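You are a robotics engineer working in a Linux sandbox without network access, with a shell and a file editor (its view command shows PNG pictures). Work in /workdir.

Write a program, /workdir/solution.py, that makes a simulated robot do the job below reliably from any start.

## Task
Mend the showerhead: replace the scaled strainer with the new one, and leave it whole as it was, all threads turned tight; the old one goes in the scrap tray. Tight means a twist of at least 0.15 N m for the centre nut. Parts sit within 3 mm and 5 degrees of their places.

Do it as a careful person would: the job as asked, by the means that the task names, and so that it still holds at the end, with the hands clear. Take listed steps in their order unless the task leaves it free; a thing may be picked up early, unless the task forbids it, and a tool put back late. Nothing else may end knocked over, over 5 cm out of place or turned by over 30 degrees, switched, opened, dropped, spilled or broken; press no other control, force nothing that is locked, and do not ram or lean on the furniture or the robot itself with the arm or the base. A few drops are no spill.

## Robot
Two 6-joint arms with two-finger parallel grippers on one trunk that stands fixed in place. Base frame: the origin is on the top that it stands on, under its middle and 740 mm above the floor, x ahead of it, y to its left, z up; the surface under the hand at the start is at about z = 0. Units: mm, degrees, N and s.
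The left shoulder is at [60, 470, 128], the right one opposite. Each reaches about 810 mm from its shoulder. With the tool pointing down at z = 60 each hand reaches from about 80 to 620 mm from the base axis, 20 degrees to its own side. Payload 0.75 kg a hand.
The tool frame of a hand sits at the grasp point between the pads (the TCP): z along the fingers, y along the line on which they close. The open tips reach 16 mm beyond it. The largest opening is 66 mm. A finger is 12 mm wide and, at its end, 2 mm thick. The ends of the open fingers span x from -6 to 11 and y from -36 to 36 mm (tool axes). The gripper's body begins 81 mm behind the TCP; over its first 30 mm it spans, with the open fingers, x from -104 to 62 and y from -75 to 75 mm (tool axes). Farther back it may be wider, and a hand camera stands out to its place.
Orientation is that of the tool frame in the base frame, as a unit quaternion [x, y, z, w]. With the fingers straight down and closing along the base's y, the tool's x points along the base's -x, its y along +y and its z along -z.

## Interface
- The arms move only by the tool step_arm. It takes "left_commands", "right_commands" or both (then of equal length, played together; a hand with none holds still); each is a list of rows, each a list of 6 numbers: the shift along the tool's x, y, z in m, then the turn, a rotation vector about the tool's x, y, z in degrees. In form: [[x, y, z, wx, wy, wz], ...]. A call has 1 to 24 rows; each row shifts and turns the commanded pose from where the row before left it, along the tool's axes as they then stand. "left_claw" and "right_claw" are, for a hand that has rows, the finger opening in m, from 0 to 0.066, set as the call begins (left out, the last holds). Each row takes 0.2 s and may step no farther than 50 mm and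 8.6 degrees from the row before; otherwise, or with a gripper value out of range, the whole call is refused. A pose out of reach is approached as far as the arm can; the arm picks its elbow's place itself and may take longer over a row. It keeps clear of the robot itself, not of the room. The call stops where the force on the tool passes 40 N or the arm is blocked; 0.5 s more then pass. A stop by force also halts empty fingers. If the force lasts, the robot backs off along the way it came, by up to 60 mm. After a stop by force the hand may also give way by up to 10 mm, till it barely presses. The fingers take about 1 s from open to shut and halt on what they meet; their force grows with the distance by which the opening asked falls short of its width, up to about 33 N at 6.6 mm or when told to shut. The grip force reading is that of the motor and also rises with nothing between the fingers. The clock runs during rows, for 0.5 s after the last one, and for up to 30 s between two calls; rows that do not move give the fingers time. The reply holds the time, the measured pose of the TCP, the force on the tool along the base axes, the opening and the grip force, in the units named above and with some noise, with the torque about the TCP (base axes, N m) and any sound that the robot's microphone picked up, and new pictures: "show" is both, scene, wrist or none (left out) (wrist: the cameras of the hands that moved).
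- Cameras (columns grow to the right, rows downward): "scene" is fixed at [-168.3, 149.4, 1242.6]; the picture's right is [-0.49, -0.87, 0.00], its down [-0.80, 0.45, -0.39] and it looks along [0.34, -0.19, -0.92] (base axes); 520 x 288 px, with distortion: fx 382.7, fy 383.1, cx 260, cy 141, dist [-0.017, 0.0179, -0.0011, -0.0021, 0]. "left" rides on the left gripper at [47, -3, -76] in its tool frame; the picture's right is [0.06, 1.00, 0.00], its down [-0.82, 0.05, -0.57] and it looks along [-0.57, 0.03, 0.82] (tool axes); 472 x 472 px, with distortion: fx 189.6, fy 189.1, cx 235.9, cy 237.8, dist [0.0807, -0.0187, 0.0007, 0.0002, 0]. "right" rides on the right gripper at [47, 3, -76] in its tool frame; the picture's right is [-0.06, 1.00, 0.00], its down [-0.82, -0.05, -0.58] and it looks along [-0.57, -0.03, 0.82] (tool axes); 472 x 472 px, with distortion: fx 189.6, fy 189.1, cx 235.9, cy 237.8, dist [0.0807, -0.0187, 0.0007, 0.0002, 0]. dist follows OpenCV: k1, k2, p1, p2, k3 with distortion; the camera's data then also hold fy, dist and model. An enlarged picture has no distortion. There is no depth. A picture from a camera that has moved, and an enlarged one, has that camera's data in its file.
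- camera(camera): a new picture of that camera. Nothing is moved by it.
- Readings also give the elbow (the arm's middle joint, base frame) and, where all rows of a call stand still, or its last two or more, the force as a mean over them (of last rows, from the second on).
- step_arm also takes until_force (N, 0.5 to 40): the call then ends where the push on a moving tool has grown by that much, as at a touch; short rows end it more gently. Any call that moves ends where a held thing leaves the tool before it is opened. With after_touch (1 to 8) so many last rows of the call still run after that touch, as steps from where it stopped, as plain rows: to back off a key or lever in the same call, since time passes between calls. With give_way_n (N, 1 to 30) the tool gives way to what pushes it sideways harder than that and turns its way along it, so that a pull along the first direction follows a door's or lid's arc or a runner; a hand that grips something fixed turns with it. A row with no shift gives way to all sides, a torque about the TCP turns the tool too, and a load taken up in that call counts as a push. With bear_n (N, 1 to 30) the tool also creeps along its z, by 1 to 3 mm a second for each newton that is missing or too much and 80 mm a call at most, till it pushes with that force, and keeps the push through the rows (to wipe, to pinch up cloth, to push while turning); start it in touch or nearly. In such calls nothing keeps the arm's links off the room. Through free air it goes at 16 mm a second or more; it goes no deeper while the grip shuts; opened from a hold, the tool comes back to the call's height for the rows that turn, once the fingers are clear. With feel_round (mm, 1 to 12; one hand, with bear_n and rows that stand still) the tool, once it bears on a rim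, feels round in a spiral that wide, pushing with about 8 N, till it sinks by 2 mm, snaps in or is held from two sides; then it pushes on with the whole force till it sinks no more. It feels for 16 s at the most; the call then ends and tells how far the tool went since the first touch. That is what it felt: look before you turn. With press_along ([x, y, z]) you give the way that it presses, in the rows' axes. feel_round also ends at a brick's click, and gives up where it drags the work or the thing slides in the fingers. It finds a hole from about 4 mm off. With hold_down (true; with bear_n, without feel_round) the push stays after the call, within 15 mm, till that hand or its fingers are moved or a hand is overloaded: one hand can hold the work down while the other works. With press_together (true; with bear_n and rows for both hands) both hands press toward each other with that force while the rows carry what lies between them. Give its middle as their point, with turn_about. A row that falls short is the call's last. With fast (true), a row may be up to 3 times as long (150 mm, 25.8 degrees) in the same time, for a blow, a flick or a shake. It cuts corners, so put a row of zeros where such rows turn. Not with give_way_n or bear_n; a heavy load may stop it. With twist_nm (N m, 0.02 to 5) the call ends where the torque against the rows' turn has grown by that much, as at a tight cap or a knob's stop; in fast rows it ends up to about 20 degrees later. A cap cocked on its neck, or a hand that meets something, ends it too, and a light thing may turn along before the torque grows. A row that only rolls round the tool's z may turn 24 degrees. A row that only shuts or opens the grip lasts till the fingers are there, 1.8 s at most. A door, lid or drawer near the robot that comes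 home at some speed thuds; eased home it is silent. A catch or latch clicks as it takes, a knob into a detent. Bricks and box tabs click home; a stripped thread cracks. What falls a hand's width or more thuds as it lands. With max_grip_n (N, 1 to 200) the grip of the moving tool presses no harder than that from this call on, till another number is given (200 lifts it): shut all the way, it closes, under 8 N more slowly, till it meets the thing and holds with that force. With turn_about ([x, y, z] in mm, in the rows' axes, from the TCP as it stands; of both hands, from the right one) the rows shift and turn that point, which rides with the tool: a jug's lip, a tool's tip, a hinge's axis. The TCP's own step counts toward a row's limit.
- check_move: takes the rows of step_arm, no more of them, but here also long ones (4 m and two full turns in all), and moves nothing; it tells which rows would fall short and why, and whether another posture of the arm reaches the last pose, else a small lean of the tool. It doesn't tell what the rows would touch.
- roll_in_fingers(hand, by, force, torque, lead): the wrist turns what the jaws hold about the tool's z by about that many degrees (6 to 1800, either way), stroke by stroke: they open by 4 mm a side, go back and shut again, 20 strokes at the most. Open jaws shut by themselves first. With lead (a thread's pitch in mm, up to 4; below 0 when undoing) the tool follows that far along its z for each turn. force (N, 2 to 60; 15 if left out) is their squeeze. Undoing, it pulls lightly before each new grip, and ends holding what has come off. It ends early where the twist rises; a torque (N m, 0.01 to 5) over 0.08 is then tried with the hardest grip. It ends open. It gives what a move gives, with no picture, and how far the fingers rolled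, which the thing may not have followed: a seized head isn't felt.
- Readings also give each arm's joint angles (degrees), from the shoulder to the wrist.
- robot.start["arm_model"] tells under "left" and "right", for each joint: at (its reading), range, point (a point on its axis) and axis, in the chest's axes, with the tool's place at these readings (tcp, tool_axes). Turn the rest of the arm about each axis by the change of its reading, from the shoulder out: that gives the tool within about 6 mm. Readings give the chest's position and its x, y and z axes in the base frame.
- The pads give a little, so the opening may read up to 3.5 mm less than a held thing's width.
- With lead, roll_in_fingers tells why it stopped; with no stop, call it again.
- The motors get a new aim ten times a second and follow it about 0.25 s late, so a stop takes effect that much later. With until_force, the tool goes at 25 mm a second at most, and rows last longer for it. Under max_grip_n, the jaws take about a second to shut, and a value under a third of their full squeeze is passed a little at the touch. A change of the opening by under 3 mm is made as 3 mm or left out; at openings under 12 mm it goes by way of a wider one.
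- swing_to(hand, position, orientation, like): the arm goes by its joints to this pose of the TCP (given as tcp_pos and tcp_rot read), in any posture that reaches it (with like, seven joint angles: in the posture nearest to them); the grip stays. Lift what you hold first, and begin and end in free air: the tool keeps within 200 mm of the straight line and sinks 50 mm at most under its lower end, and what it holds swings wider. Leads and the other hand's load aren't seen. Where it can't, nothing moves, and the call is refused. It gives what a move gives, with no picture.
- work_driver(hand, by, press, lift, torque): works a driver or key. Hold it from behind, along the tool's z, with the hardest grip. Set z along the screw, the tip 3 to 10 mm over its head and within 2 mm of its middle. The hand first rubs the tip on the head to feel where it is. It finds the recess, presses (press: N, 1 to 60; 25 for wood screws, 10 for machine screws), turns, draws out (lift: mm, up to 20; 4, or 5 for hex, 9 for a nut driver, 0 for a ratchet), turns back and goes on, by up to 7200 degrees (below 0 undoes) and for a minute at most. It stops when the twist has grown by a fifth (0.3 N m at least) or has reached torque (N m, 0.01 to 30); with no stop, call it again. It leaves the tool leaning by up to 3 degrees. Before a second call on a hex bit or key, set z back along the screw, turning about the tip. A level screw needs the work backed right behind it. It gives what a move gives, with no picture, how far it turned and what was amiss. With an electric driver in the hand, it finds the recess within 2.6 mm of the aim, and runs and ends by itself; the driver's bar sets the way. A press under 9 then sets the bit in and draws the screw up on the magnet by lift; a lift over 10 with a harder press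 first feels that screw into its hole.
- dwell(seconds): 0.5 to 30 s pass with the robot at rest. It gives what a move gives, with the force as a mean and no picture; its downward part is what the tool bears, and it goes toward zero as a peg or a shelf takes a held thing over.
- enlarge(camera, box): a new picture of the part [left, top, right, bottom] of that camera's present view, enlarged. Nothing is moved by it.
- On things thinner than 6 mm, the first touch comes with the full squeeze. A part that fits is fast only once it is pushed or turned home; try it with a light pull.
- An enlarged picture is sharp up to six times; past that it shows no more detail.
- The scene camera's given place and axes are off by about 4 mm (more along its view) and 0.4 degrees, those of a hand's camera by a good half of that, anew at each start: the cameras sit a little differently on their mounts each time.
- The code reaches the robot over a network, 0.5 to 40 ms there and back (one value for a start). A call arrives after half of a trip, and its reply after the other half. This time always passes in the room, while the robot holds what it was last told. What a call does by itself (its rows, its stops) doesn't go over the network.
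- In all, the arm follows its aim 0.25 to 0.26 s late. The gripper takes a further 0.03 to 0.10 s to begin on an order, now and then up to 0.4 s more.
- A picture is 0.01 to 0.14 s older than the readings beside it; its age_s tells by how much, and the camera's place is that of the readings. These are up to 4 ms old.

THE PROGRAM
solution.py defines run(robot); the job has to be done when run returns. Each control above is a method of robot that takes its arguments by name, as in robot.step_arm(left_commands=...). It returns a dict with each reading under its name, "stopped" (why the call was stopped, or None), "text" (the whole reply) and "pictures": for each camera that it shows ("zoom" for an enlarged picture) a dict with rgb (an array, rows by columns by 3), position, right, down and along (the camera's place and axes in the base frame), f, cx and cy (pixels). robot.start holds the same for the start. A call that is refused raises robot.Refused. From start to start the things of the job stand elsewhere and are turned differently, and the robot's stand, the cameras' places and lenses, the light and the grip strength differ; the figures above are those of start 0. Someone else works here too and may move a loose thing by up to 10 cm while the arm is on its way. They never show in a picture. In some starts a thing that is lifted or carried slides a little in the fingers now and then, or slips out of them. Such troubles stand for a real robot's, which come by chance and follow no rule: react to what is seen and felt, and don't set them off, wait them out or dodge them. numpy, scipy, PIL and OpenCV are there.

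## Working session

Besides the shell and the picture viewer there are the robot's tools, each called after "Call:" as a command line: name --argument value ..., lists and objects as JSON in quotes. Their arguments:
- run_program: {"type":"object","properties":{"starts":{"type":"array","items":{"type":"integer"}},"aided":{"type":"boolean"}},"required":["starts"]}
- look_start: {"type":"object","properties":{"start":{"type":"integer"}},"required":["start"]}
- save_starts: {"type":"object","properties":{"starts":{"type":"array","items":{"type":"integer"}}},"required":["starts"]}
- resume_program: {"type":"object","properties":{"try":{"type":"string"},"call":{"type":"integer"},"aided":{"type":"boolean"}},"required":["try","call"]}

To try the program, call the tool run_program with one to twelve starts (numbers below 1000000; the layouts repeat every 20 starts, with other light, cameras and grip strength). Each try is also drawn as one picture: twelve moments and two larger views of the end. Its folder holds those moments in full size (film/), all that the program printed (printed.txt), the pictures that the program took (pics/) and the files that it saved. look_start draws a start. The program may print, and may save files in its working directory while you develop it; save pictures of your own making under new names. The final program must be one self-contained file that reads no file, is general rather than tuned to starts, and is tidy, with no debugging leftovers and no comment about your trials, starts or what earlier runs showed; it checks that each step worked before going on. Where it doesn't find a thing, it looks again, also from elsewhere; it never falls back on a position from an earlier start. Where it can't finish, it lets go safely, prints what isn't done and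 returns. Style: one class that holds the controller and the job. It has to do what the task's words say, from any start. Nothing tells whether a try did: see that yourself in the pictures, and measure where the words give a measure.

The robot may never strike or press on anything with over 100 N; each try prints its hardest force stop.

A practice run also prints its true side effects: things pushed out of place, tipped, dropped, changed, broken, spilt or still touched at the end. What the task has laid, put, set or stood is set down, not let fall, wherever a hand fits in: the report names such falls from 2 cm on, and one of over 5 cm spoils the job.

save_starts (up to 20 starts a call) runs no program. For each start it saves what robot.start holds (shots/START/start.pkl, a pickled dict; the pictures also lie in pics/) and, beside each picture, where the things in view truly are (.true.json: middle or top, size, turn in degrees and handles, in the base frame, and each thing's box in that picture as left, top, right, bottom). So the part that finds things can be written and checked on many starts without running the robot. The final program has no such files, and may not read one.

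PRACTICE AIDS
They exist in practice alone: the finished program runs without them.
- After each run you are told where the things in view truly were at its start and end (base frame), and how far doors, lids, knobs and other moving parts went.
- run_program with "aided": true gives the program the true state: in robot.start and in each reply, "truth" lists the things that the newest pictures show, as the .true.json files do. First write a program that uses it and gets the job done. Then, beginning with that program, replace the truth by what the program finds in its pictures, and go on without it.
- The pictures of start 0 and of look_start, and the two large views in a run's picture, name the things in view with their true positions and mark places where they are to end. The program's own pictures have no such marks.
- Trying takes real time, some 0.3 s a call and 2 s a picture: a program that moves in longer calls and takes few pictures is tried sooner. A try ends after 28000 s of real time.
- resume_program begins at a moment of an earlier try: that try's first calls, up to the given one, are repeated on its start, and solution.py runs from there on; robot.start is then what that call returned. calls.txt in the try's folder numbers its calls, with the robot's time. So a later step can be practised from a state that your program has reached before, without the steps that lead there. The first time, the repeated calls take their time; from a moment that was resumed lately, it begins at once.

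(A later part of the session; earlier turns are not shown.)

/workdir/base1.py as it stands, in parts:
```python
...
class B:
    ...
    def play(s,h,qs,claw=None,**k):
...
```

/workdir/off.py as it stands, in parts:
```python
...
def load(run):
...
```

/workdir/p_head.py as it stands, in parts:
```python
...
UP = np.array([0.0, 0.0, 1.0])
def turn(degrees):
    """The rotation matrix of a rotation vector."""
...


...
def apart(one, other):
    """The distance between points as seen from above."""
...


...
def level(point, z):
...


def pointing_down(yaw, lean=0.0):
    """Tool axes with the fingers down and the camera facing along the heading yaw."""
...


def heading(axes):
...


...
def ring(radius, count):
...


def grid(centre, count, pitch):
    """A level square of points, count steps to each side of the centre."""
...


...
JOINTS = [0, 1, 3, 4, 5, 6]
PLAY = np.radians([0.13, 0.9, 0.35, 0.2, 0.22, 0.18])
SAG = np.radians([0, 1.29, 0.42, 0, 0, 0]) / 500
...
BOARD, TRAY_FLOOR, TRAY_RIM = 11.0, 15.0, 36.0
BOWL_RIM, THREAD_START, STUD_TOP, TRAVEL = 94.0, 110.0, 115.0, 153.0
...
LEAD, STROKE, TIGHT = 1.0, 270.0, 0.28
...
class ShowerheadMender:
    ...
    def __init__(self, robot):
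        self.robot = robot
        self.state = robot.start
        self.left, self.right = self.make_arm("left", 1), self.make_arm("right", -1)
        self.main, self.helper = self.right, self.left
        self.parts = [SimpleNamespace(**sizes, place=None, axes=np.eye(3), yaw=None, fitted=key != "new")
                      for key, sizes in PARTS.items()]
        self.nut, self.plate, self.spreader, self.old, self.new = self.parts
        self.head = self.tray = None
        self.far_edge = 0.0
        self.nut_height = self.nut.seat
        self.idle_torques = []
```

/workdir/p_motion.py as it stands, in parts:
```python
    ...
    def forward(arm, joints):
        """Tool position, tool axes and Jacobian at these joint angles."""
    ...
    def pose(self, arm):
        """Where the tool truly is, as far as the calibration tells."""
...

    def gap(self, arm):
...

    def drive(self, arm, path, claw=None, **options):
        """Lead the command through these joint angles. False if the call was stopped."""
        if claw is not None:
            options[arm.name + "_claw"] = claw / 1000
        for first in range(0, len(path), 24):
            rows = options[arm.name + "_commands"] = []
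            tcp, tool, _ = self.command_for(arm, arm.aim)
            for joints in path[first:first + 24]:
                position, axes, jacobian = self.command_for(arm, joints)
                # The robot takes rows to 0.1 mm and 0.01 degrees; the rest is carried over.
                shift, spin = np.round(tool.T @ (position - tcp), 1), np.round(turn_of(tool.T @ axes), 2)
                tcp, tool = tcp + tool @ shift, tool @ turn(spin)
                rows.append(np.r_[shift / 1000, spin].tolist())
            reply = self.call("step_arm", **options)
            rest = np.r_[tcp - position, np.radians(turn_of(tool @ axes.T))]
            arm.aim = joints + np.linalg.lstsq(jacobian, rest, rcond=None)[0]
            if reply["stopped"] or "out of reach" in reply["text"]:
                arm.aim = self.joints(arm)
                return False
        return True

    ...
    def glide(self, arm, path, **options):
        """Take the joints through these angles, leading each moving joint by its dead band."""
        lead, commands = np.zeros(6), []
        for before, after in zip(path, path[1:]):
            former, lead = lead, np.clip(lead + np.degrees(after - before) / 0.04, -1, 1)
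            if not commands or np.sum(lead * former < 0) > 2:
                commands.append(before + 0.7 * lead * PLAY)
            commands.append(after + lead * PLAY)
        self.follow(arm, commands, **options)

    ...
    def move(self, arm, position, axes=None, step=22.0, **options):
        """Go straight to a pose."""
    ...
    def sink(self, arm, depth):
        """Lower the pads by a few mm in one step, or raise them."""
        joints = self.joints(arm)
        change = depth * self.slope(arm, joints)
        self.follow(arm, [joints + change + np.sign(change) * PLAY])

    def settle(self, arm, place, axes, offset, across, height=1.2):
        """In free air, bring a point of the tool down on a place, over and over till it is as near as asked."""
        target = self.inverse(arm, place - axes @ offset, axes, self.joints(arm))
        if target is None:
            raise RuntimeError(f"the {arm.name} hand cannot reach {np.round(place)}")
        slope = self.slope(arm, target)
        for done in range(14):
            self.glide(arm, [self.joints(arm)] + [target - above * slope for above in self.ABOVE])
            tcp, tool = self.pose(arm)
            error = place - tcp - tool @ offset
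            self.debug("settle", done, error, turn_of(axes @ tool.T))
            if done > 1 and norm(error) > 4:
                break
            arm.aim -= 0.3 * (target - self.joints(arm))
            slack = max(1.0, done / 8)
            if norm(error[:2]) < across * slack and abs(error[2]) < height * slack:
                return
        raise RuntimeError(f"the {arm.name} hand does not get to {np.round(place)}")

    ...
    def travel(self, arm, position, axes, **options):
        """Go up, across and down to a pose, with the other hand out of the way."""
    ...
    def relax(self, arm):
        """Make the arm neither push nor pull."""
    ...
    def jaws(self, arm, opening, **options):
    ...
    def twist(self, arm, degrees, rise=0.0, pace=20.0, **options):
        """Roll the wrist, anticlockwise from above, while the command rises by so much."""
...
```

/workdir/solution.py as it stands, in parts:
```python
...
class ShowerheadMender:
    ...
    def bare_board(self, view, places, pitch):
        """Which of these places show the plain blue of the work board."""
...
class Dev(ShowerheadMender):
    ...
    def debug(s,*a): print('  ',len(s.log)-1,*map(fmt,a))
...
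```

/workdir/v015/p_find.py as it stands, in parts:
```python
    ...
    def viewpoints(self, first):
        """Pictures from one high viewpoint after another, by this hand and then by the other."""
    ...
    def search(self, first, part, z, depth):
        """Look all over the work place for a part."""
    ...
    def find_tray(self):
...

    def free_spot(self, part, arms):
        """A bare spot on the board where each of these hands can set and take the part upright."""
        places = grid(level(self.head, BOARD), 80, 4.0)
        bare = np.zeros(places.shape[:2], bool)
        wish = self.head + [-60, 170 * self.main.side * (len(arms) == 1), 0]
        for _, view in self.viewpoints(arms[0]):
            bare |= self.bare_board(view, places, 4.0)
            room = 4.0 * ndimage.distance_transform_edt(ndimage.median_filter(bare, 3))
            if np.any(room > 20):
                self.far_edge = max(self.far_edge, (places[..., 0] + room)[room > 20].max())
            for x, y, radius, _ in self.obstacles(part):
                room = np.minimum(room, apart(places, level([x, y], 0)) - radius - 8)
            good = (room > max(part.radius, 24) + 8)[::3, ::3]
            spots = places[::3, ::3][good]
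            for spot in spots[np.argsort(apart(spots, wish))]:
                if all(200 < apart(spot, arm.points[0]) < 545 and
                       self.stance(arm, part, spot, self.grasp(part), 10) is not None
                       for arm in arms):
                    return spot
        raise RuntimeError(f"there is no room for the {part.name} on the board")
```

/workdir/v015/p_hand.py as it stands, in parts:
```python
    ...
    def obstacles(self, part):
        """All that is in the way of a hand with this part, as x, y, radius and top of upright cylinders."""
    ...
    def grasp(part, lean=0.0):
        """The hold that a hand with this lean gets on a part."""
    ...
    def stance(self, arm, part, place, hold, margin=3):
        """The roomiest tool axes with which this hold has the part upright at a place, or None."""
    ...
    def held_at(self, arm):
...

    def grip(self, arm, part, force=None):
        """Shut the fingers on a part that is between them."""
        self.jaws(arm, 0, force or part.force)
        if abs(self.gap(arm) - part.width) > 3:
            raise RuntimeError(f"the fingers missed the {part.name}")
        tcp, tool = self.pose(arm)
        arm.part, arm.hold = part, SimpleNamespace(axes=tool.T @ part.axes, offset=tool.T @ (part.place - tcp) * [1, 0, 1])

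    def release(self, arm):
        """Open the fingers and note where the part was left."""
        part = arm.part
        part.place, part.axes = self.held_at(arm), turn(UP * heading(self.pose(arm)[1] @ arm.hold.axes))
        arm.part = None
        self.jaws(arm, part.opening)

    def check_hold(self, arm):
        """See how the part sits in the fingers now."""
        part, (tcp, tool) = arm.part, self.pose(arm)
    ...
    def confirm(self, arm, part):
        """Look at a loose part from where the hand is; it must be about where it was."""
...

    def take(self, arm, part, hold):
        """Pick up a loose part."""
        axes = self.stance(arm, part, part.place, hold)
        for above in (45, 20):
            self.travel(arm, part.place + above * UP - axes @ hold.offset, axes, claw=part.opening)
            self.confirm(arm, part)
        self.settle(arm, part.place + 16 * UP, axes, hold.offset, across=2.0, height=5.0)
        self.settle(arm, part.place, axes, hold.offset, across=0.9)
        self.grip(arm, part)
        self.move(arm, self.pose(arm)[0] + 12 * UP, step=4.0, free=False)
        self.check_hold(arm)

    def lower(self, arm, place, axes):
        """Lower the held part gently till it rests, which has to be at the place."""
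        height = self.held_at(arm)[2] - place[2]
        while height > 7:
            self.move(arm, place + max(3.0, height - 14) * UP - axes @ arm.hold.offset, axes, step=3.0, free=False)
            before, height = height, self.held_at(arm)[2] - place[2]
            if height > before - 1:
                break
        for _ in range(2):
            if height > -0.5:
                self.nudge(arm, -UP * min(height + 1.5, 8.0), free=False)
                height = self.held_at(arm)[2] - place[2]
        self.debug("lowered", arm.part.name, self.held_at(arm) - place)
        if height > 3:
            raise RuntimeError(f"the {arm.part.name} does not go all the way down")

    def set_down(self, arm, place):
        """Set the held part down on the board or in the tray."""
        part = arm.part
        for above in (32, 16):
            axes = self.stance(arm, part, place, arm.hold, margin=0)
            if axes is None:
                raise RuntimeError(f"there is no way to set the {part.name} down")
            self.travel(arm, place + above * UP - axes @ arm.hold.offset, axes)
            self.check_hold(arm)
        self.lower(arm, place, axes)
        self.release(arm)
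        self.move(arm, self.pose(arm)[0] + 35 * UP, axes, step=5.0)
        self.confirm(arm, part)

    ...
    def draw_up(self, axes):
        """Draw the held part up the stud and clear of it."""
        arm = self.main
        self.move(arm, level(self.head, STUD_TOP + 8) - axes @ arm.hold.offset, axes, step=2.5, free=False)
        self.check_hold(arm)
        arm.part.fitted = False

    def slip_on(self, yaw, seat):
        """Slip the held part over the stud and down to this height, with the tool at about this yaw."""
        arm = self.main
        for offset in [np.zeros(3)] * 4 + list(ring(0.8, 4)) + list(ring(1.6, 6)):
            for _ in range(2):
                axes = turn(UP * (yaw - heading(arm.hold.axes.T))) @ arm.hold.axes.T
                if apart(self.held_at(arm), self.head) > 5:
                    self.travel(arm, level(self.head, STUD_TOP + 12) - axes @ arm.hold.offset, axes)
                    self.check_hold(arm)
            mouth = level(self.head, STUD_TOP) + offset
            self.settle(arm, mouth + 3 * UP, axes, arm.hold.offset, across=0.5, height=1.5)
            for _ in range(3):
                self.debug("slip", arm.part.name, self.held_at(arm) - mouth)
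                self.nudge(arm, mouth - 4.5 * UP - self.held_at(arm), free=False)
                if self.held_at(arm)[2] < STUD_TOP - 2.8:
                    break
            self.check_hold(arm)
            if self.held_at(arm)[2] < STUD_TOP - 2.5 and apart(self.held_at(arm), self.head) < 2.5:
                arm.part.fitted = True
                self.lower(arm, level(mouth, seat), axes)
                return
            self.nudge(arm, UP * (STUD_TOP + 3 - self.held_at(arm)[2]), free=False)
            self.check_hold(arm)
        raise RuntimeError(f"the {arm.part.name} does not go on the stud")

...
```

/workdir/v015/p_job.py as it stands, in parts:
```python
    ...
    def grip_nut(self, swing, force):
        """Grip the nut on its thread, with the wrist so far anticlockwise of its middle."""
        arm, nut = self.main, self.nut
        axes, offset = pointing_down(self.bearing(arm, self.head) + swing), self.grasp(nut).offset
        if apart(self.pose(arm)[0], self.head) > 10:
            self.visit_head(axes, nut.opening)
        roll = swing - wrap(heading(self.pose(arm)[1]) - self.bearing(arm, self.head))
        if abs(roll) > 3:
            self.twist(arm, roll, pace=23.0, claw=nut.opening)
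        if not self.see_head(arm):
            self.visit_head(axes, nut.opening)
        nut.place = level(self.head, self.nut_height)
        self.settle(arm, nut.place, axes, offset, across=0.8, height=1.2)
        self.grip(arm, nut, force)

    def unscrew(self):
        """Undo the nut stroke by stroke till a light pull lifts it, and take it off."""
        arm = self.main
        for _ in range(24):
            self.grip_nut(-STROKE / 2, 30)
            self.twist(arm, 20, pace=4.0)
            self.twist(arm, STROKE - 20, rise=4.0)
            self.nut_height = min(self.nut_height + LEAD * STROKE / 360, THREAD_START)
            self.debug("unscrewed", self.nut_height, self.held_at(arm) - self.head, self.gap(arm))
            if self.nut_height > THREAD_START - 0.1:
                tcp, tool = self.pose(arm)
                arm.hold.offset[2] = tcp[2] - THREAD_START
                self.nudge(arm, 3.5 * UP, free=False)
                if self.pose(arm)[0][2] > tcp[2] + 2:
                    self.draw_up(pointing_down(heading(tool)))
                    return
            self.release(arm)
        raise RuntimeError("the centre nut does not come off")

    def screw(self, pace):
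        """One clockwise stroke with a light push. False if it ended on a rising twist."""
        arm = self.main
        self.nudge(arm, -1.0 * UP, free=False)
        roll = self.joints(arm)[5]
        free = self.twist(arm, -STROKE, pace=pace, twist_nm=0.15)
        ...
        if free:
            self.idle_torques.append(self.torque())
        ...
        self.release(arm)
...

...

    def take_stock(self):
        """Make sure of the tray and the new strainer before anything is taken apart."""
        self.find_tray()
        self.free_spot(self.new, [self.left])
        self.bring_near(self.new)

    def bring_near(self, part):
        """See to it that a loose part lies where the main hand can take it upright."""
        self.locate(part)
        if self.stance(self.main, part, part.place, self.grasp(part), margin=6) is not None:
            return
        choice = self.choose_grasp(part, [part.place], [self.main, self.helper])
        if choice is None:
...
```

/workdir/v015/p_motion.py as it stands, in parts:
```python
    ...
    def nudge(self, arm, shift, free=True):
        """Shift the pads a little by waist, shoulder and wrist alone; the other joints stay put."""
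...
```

```bash
cd /workdir && python3 - <<'E'
def sub(f,*pairs):
    s=open(f).read()
    for a,b in zip(pairs[::2],pairs[1::2]):
        assert s.count(a)==1,(f,a,s.count(a))
        s=s.replace(a,b)
    open(f,'w').write(s)
open('ed.py','w').write('''def sub(f,*pairs):
    s=open(f).read()
    for a,b in zip(pairs[::2],pairs[1::2]):
        assert s.count(a)==1,(f,a,s.count(a))
        s=s.replace(a,b)
    open(f,'w').write(s)
import re
def put(f,*texts):
    """replace methods by name (or append)"""
    s=open(f).read()
    for t in texts:
        t=t.strip('\\n')+'\\n'; name=re.search(r'def (\\w+)\\(',t).group(1)
        m=re.search(r'(    @staticmethod\\n)?    def %s\\(.*?\\n(?=\\n    [@d#]|\\n*\\Z)'%name,s,re.S)
        s=s[:m.start()]+t+s[m.end():] if m else s.rstrip('\\n')+'\\n\\n'+t+'\\n'
    open(f,'w').write(s)
''')
from ed import *
sub('p_head.py',"PLAY = np.radians([0.13, 0.9, 0.35, 0.2, 0.22, 0.18])","PLAY = np.radians([0.15, 0.47, 0.25, 0.2, 0.22, 0.18])")
sub('p_motion.py',"self.ABOVE","(18, 18, 8, 0)",
"        lead, commands = np.zeros(6), []\n","        lead, play, commands = np.zeros(6), self.play(arm, path[-1]), []\n",
"0.7 * lead * PLAY","0.7 * lead * play","after + lead * PLAY","after + lead * play",
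"np.sign(change) * PLAY","np.sign(change) * self.play(arm, joints)",
"    def drive(",'''    def play(self, arm, joints):
        """How far the joints trail their commands by friction, which grows with their load."""
        return PLAY - 0.5 * SAG * self.forward(arm, joints)[2][2]

    def drive(''')
put('p_hand.py','''
    def grip(self, arm, part, force=None):
        """Shut the fingers on a part that is between them."""
        self.jaws(arm, 0, max_grip_n=force or part.force)
        if abs(self.gap(arm) - part.width) > 3:
            raise RuntimeError(f"the fingers missed the {part.name}")
        self.relax(arm)
        tcp, tool = self.pose(arm)
        arm.part = part
        arm.hold = SimpleNamespace(axes=tool.T @ part.axes, offset=tool.T @ (part.place - tcp) * [1, 0, 1])
''','''
    def release(self, arm):
        """Open the fingers and note where the part was left."""
        part = arm.part
        self.relax(arm)
        part.place, part.axes = self.held_at(arm), turn(UP * heading(self.pose(arm)[1] @ arm.hold.axes))
        arm.part = None
        self.jaws(arm, part.opening)
''','''
    def reach_for(self, arm, part, axes, hold):
        """Bring the open fingers down round a part, and grip it."""
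        self.settle(arm, part.place + 16 * UP, axes, hold.offset, across=2.0, height=3.0)
        self.settle(arm, part.place, axes, hold.offset, across=0.9)
        self.grip(arm, part)
''','''
    def take(self, arm, part, hold):
        """Pick up a loose part."""
        axes = self.stance(arm, part, part.place, hold)
        for above in (45, 20):
            self.travel(arm, part.place + above * UP - axes @ hold.offset, axes, claw=part.opening)
            self.confirm(arm, part)
        self.reach_for(arm, part, axes, hold)
        self.move(arm, self.pose(arm)[0] + 12 * UP, step=4.0)
        self.check_hold(arm)
''','''
    def lower(self, arm, place, axes):
        """Lower the held part gently till it rests, which has to be at the place."""
        height = self.held_at(arm)[2] - place[2]
        while height > 8:
            self.move(arm, place + max(4.0, height - 14) * UP - axes @ arm.hold.offset, axes, step=3.0)
            before, height = height, self.held_at(arm)[2] - place[2]
            if height > before - 1:
                break
        for _ in range(2):
            if height > -0.5:
                self.sink(arm, min(height + 1.5, 8.0))
                height = self.held_at(arm)[2] - place[2]
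        self.debug("lowered", arm.part.name, self.held_at(arm) - place)
        if height > 3:
            raise RuntimeError(f"the {arm.part.name} does not go all the way down")
''','''
    def slip_on(self, yaw, seat):
        """Slip the held part over the stud and down to this height, with the tool at about this yaw."""
        arm = self.main
        for offset in [np.zeros(3)] * 3 + list(ring(0.8, 4)) + list(ring(1.6, 6)):
            for _ in range(2):
                axes = turn(UP * (yaw - heading(arm.hold.axes.T))) @ arm.hold.axes.T
                if apart(self.held_at(arm), self.head) > 5:
                    self.travel(arm, level(self.head, STUD_TOP + 12) - axes @ arm.hold.offset, axes)
                    self.check_hold(arm)
            mouth = level(self.head, STUD_TOP) + offset
            self.settle(arm, mouth + 3 * UP, axes, arm.hold.offset, across=0.55, height=2.0)
            for _ in range(2):
                if self.held_at(arm)[2] > STUD_TOP - 2.8:
                    self.sink(arm, self.held_at(arm)[2] - STUD_TOP + 4.5)
                    self.debug("slip", arm.part.name, self.held_at(arm) - mouth)
            self.check_hold(arm)
            if self.held_at(arm)[2] < STUD_TOP - 2.5 and apart(self.held_at(arm), self.head) < 2.5:
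                arm.part.fitted = True
                self.lower(arm, level(mouth, seat), axes)
                return
        raise RuntimeError(f"the {arm.part.name} does not go on the stud")
''')
sub('p_hand.py','''        self.settle(arm, part.place + 16 * UP, axes, hold.offset, across=2.0, height=5.0)
        self.settle(arm, part.place, axes, hold.offset, across=0.8)
        self.grip(arm, part)
''','''        self.reach_for(arm, part, axes, hold)
''',"step=2.5, free=False","step=2.5","step=3.0, free=False","step=3.0")
put('p_job.py','''
    def unscrew(self):
        """Undo the nut stroke by stroke till a light pull lifts it, and take it off."""
        arm, pull = self.main, 4.0
        for _ in range(24):
            self.grip_nut(-STROKE / 2, 30)
            if not (self.twist(arm, 20, pace=4.0) and self.twist(arm, STROKE - 20, rise=4.0)):
                raise RuntimeError(self.state["stopped"])
            self.debug("unscrewed", self.nut_height, self.held_at(arm) - self.head, self.gap(arm))
            if self.nut_height > THREAD_START - 0.5:
                tcp, tool = self.pose(arm)
                arm.hold.offset[2] = tcp[2] - THREAD_START
                self.sink(arm, -pull)
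                self.debug("pull", self.pose(arm)[0] - tcp)
                if self.pose(arm)[0][2] > tcp[2] + 1.5:
                    self.draw_up(pointing_down(heading(tool)))
                    return
                pull = min(pull + 1, 7.0)
            self.nut_height = min(self.nut_height + LEAD * STROKE / 360, THREAD_START)
            self.release(arm)
        raise RuntimeError("the centre nut does not come off")
''','''
    def take_stock(self):
        """Make sure of the tray, the new strainer and room for the parts before anything is taken apart."""
        self.find_tray()
        self.free_spot(self.new, [self.left])
        self.new.spot = None
        self.bring_near(self.new)
        if self.main is self.left:
            self.free_spot(self.old, [self.main, self.helper])
        for part in (self.plate, self.spreader):
            self.free_spot(part, [self.main])
''')
sub('p_job.py',"        self.nudge(arm, -1.0 * UP, free=False)\n","        self.sink(arm, 1.0)\n","across=0.8, height=1.2","across=0.9")
put('p_find.py','''
    def free_spot(self, part, arms):
        """Find and reserve a bare spot on the board where each of these hands can set and take the part."""
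        places = grid(level(self.head, BOARD), 80, 4.0)
        bare = np.zeros(places.shape[:2], bool)
        wish = self.head + [-110, 200 * self.main.side * (len(arms) == 1), 0] if part.spot is None else part.spot
        taken = [(thing[:3], thing[2]) for thing in self.obstacles(part)]
        taken += [(other.spot, other.radius) for other in self.parts if other is not part and other.spot is not None]
        for _, view in self.viewpoints(arms[0]):
            bare |= self.bare_board(view, places, 4.0)
            room = 4.0 * ndimage.distance_transform_edt(ndimage.median_filter(bare, 3))
            if np.any(room > 20):
                self.far_edge = max(self.far_edge, (places[..., 0] + room)[room > 20].max())
            for centre, radius in taken:
                room = np.minimum(room, apart(places, centre) - radius - 6)
            spare = (room - max(part.radius, 24) - 4)[::2, ::2]
            spots, spare = places[::2, ::2][spare > 0], spare[spare > 0]
            for spot in spots[np.argsort(apart(spots, wish) + 3 * np.minimum(spare, 30))]:
                if all(220 < apart(spot, arm.points[0]) < 545 and
                       self.stance(arm, part, spot, self.grasp(part), 10) is not None for arm in arms):
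                    part.spot = spot
                    self.debug("spot", part.name, spot - self.head)
                    return spot
        raise RuntimeError(f"there is no room for the {part.name} on the board")
''')
sub('p_head.py',"place=None, axes=np.eye(3), yaw=None,","place=None, axes=np.eye(3), yaw=None, spot=None,")
sub('p_hand.py','''        self.lower(arm, place, axes)
        self.release(arm)
''','''        self.lower(arm, place, axes)
        self.release(arm)
        part.spot = None
''')
E
grep -n "nudge\|free=" p_*.py | grep -v "p_circ\|p_vis0"; python3 mk.py jall.py; python3 -m py_compile solution.py
```

```text
(no output)
```

Call:
run_program --starts '[0,1,4,7,9,12]' --aided true

```text
start 0: the program ran to its end; ended at 898 s after 555 calls; force stops 0; side effects: none; picture: runs/020_start0/film.png
truly, at the start (base frame, mm): new strainer middle [292.0, 85.0, 18.0], turned 152.0 degrees; spray plate middle [265.0, -40.0, 97.0], turned -90.0 degrees; centre nut middle [265.0, -40.0, 112.0], turned -90.0 degrees; scrap tray top [345.0, -240.0, 15.0], turned -90.0 degrees; scrap tray middle [345.0, -240.0, 24.0], turned -90.0 degrees; showerhead middle [265.0, -40.0, 63.0], turned -90.0 degrees; showerhead leaflet middle [539.0, -29.0, 133.0], turned -90.0 degrees; showerhead work board middle [275.0, -40.0, 6.0], turned -90.0 degrees
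truly, at the end (base frame, mm): new strainer middle [265.0, -42.0, 70.0], turned 120.0 degrees; spray plate middle [265.0, -42.0, 97.0], turned -92.0 degrees; centre nut middle [265.0, -42.0, 112.0], turned 170.0 degrees; scaled strainer middle [342.0, -236.0, 22.0], turned -132.0 degrees; scrap tray top [343.0, -236.0, 15.0], turned -90.0 degrees; scrap tray middle [343.0, -236.0, 24.0], turned -90.0 degrees; showerhead middle [265.0, -42.0, 63.0], turned -91.0 degrees
The showerhead is mended.

start 1: the program ran to its end; ended at 931 s after 565 calls; force stops 0; side effects: none; picture: runs/020_start1/film.png
truly, at the start (base frame, mm): new strainer middle [344.0, 207.0, 18.0], turned -54.0 degrees; spray plate middle [315.0, 10.0, 97.0], turned -90.0 degrees; centre nut middle [315.0, 10.0, 112.0], turned -90.0 degrees; scrap tray top [395.0, -190.0, 15.0], turned -90.0 degrees; showerhead middle [315.0, 10.0, 63.0], turned -90.0 degrees; scrap tray middle [395.0, -190.0, 24.0], turned -90.0 degrees; showerhead work board middle [325.0, 10.0, 6.0], turned -90.0 degrees; showerhead leaflet middle [599.0, -3.0, 133.0], turned -89.0 degrees
truly, at the end (base frame, mm): water spreader middle [317.0, 13.0, 83.0], turned -87.0 degrees; spray plate middle [316.0, 13.0, 97.0], turned -86.0 degrees; centre nut middle [317.0, 13.0, 112.0], turned 178.0 degrees; scaled strainer middle [393.0, -190.0, 22.0], turned -177.0 degrees; scrap tray top [395.0, -190.0, 15.0], turned -90.0 degrees; scrap tray middle [395.0, -190.0, 24.0], turned -90.0 degrees
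210 remove lift_off draw_up move glide follow : stopped in row 10 (left hand): the held thing left the tool; the commanded pose is now the measured one
310 refit fetch take confirm : the new strainer is not where it was
399 refit fetch take move glide follow : stopped in row 6 (left hand): the held thing left the tool; the commanded pose is now the measured one
The showerhead is mended.

start 4: the program ran to its end; ended at 707 s after 434 calls; force stops 0; side effects: none; picture: runs/020_start4/film.png
truly, at the start (base frame, mm): new strainer middle [485.0, -4.0, 18.0], turned -71.0 degrees; spray plate middle [365.0, -40.0, 97.0], turned -90.0 degrees; centre nut middle [365.0, -40.0, 112.0], turned -90.0 degrees; scrap tray top [445.0, -240.0, 15.0], turned -90.0 degrees; showerhead middle [365.0, -40.0, 63.0], turned -90.0 degrees; scrap tray middle [445.0, -240.0, 24.0], turned -90.0 degrees; showerhead work board middle [375.0, -40.0, 6.0], turned -90.0 degrees; showerhead leaflet middle [647.0, -69.0, 133.0], turned -89.0 degrees
truly, at the end (base frame, mm): new strainer middle [367.0, -46.0, 70.0], turned 47.0 degrees; spray plate middle [317.0, -178.0, 18.0], turned -157.0 degrees; centre nut middle [390.0, -152.0, 20.0], turned 50.0 degrees; scrap tray middle [445.0, -240.0, 24.0], turned -90.0 degrees
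371 refit slip_on settle glide follow drive call call : the robot refused: row 2 steps farther than a row can; nothing moved
Not done: refit the spray plate; start the centre nut; tighten the centre nut.

start 7: the program ran to its end; ended at 568 s after 342 calls; force stops 0; side effects: none; picture: runs/020_start7/film.png
truly, at the start (base frame, mm): new strainer middle [344.0, 105.0, 18.0], turned -176.0 degrees; spray plate middle [365.0, 10.0, 97.0], turned -90.0 degrees; centre nut middle [365.0, 10.0, 112.0], turned -90.0 degrees; scrap tray top [445.0, -190.0, 15.0], turned -90.0 degrees; scrap tray middle [445.0, -190.0, 24.0], turned -90.0 degrees; showerhead middle [365.0, 10.0, 63.0], turned -90.0 degrees; showerhead work board middle [375.0, 10.0, 6.0], turned -90.0 degrees; showerhead leaflet middle [641.0, -10.0, 133.0], turned -89.0 degrees
truly, at the end (base frame, mm): new strainer middle [278.0, -13.0, 18.0], turned -145.0 degrees; spray plate middle [366.0, 8.0, 97.0], turned -101.0 degrees; centre nut middle [389.0, -94.0, 20.0], turned -81.0 degrees; scrap tray top [445.0, -190.0, 15.0], turned -90.0 degrees; scrap tray middle [445.0, -190.0, 24.0], turned -90.0 degrees
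117 remove unscrew grip_nut settle : the right hand does not get to [377.   1. 104.]
264 remove lift_off draw_up move : the right hand cannot reach [379.  -0. 145.]
283 remove lift_off draw_up move : the right hand cannot reach [379.  -0. 146.]
298 remove lift_off draw_up move : the right hand cannot reach [380.   1. 145.]
313 remove lift_off draw_up move : the right hand cannot reach [379.  -0. 152.]
337 remove lift_off draw_up move : the right hand cannot reach [379.  -0. 147.]
Not done: take off the spray plate; take out the water spreader; lay the scaled strainer in the tray; fit the new strainer; refit the water spreader; refit the spray plate; start the centre nut; tight

start 9: the program ran to its end; ended at 810 s after 494 calls; force stops 0; side effects: none; picture: runs/020_start9/film.png
truly, at the start (base frame, mm): new strainer middle [293.0, 343.0, 18.0], turned -33.0 degrees; spray plate middle [215.0, 60.0, 97.0], turned -90.0 degrees; centre nut middle [215.0, 60.0, 112.0], turned -90.0 degrees; scrap tray top [295.0, -140.0, 15.0], turned -90.0 degrees; showerhead middle [215.0, 60.0, 63.0], turned -90.0 degrees; showerhead work board middle [225.0, 60.0, 6.0], turned -90.0 degrees; scrap tray middle [295.0, -140.0, 24.0], turned -90.0 degrees; showerhead leaflet middle [503.0, 139.0, 133.0], turned -91.0 degrees
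truly, at the end (base frame, mm): new strainer middle [216.0, 60.0, 70.0], turned -72.0 degrees; water spreader middle [215.0, 60.0, 83.0], turned -88.0 degrees; spray plate middle [216.0, 60.0, 97.0], turned -88.0 degrees; centre nut middle [216.0, 61.0, 112.0], turned 169.0 degrees; scaled strainer middle [294.0, -140.0, 22.0], turned -166.0 degrees; scrap tray top [295.0, -140.0, 15.0], turned -90.0 degrees; scrap tray middle [295.0, -140.0, 24.0], turned -90.0 degrees; showerhead leaflet middle [503.0, 139.0, 133.0], turned -91.0 degrees; showerhead middle [216.0, 61.0, 63.0], turned -89.0 degrees
The showerhead is mended.

start 12: the program ran to its end; ended at 977 s after 679 calls; force stops 0; side effects: none; picture: runs/020_start12/film.png
truly, at the start (base frame, mm): new strainer middle [255.0, 116.0, 18.0], turned 151.0 degrees; spray plate middle [315.0, 10.0, 97.0], turned -90.0 degrees; centre nut middle [315.0, 10.0, 112.0], turned -90.0 degrees; scrap tray top [395.0, -190.0, 15.0], turned -90.0 degrees; scrap tray middle [395.0, -190.0, 24.0], turned -90.0 degrees; showerhead middle [315.0, 10.0, 63.0], turned -90.0 degrees; showerhead work board middle [325.0, 10.0, 6.0], turned -90.0 degrees; showerhead leaflet middle [591.0, 88.0, 133.0], turned -89.0 degrees
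truly, at the end (base frame, mm): water spreader middle [318.0, 13.0, 84.0], turned -87.0 degrees; spray plate middle [306.0, 98.0, 54.0], turned -82.0 degrees; centre nut middle [298.0, 258.0, 20.0], turned 72.0 degrees; scaled strainer middle [394.0, -192.0, 22.0], turned -178.0 degrees; scrap tray top [395.0, -190.0, 15.0], turned -90.0 degrees; scrap tray middle [395.0, -190.0, 24.0], turned -90.0 degrees
271 scrap take confirm : the scaled strainer is not where it was
454 refit slip_on : the spray plate does not go on the stud
559 refit slip_on : the spray plate does not go on the stud
607 refit slip_on settle glide follow drive call call : the robot refused: row 2 steps farther than a row can; nothing moved
677 refit fetch bring_near locate search : the spray plate is not to be seen
Not done: refit the spray plate; start the centre nut; tighten the centre nut.
```

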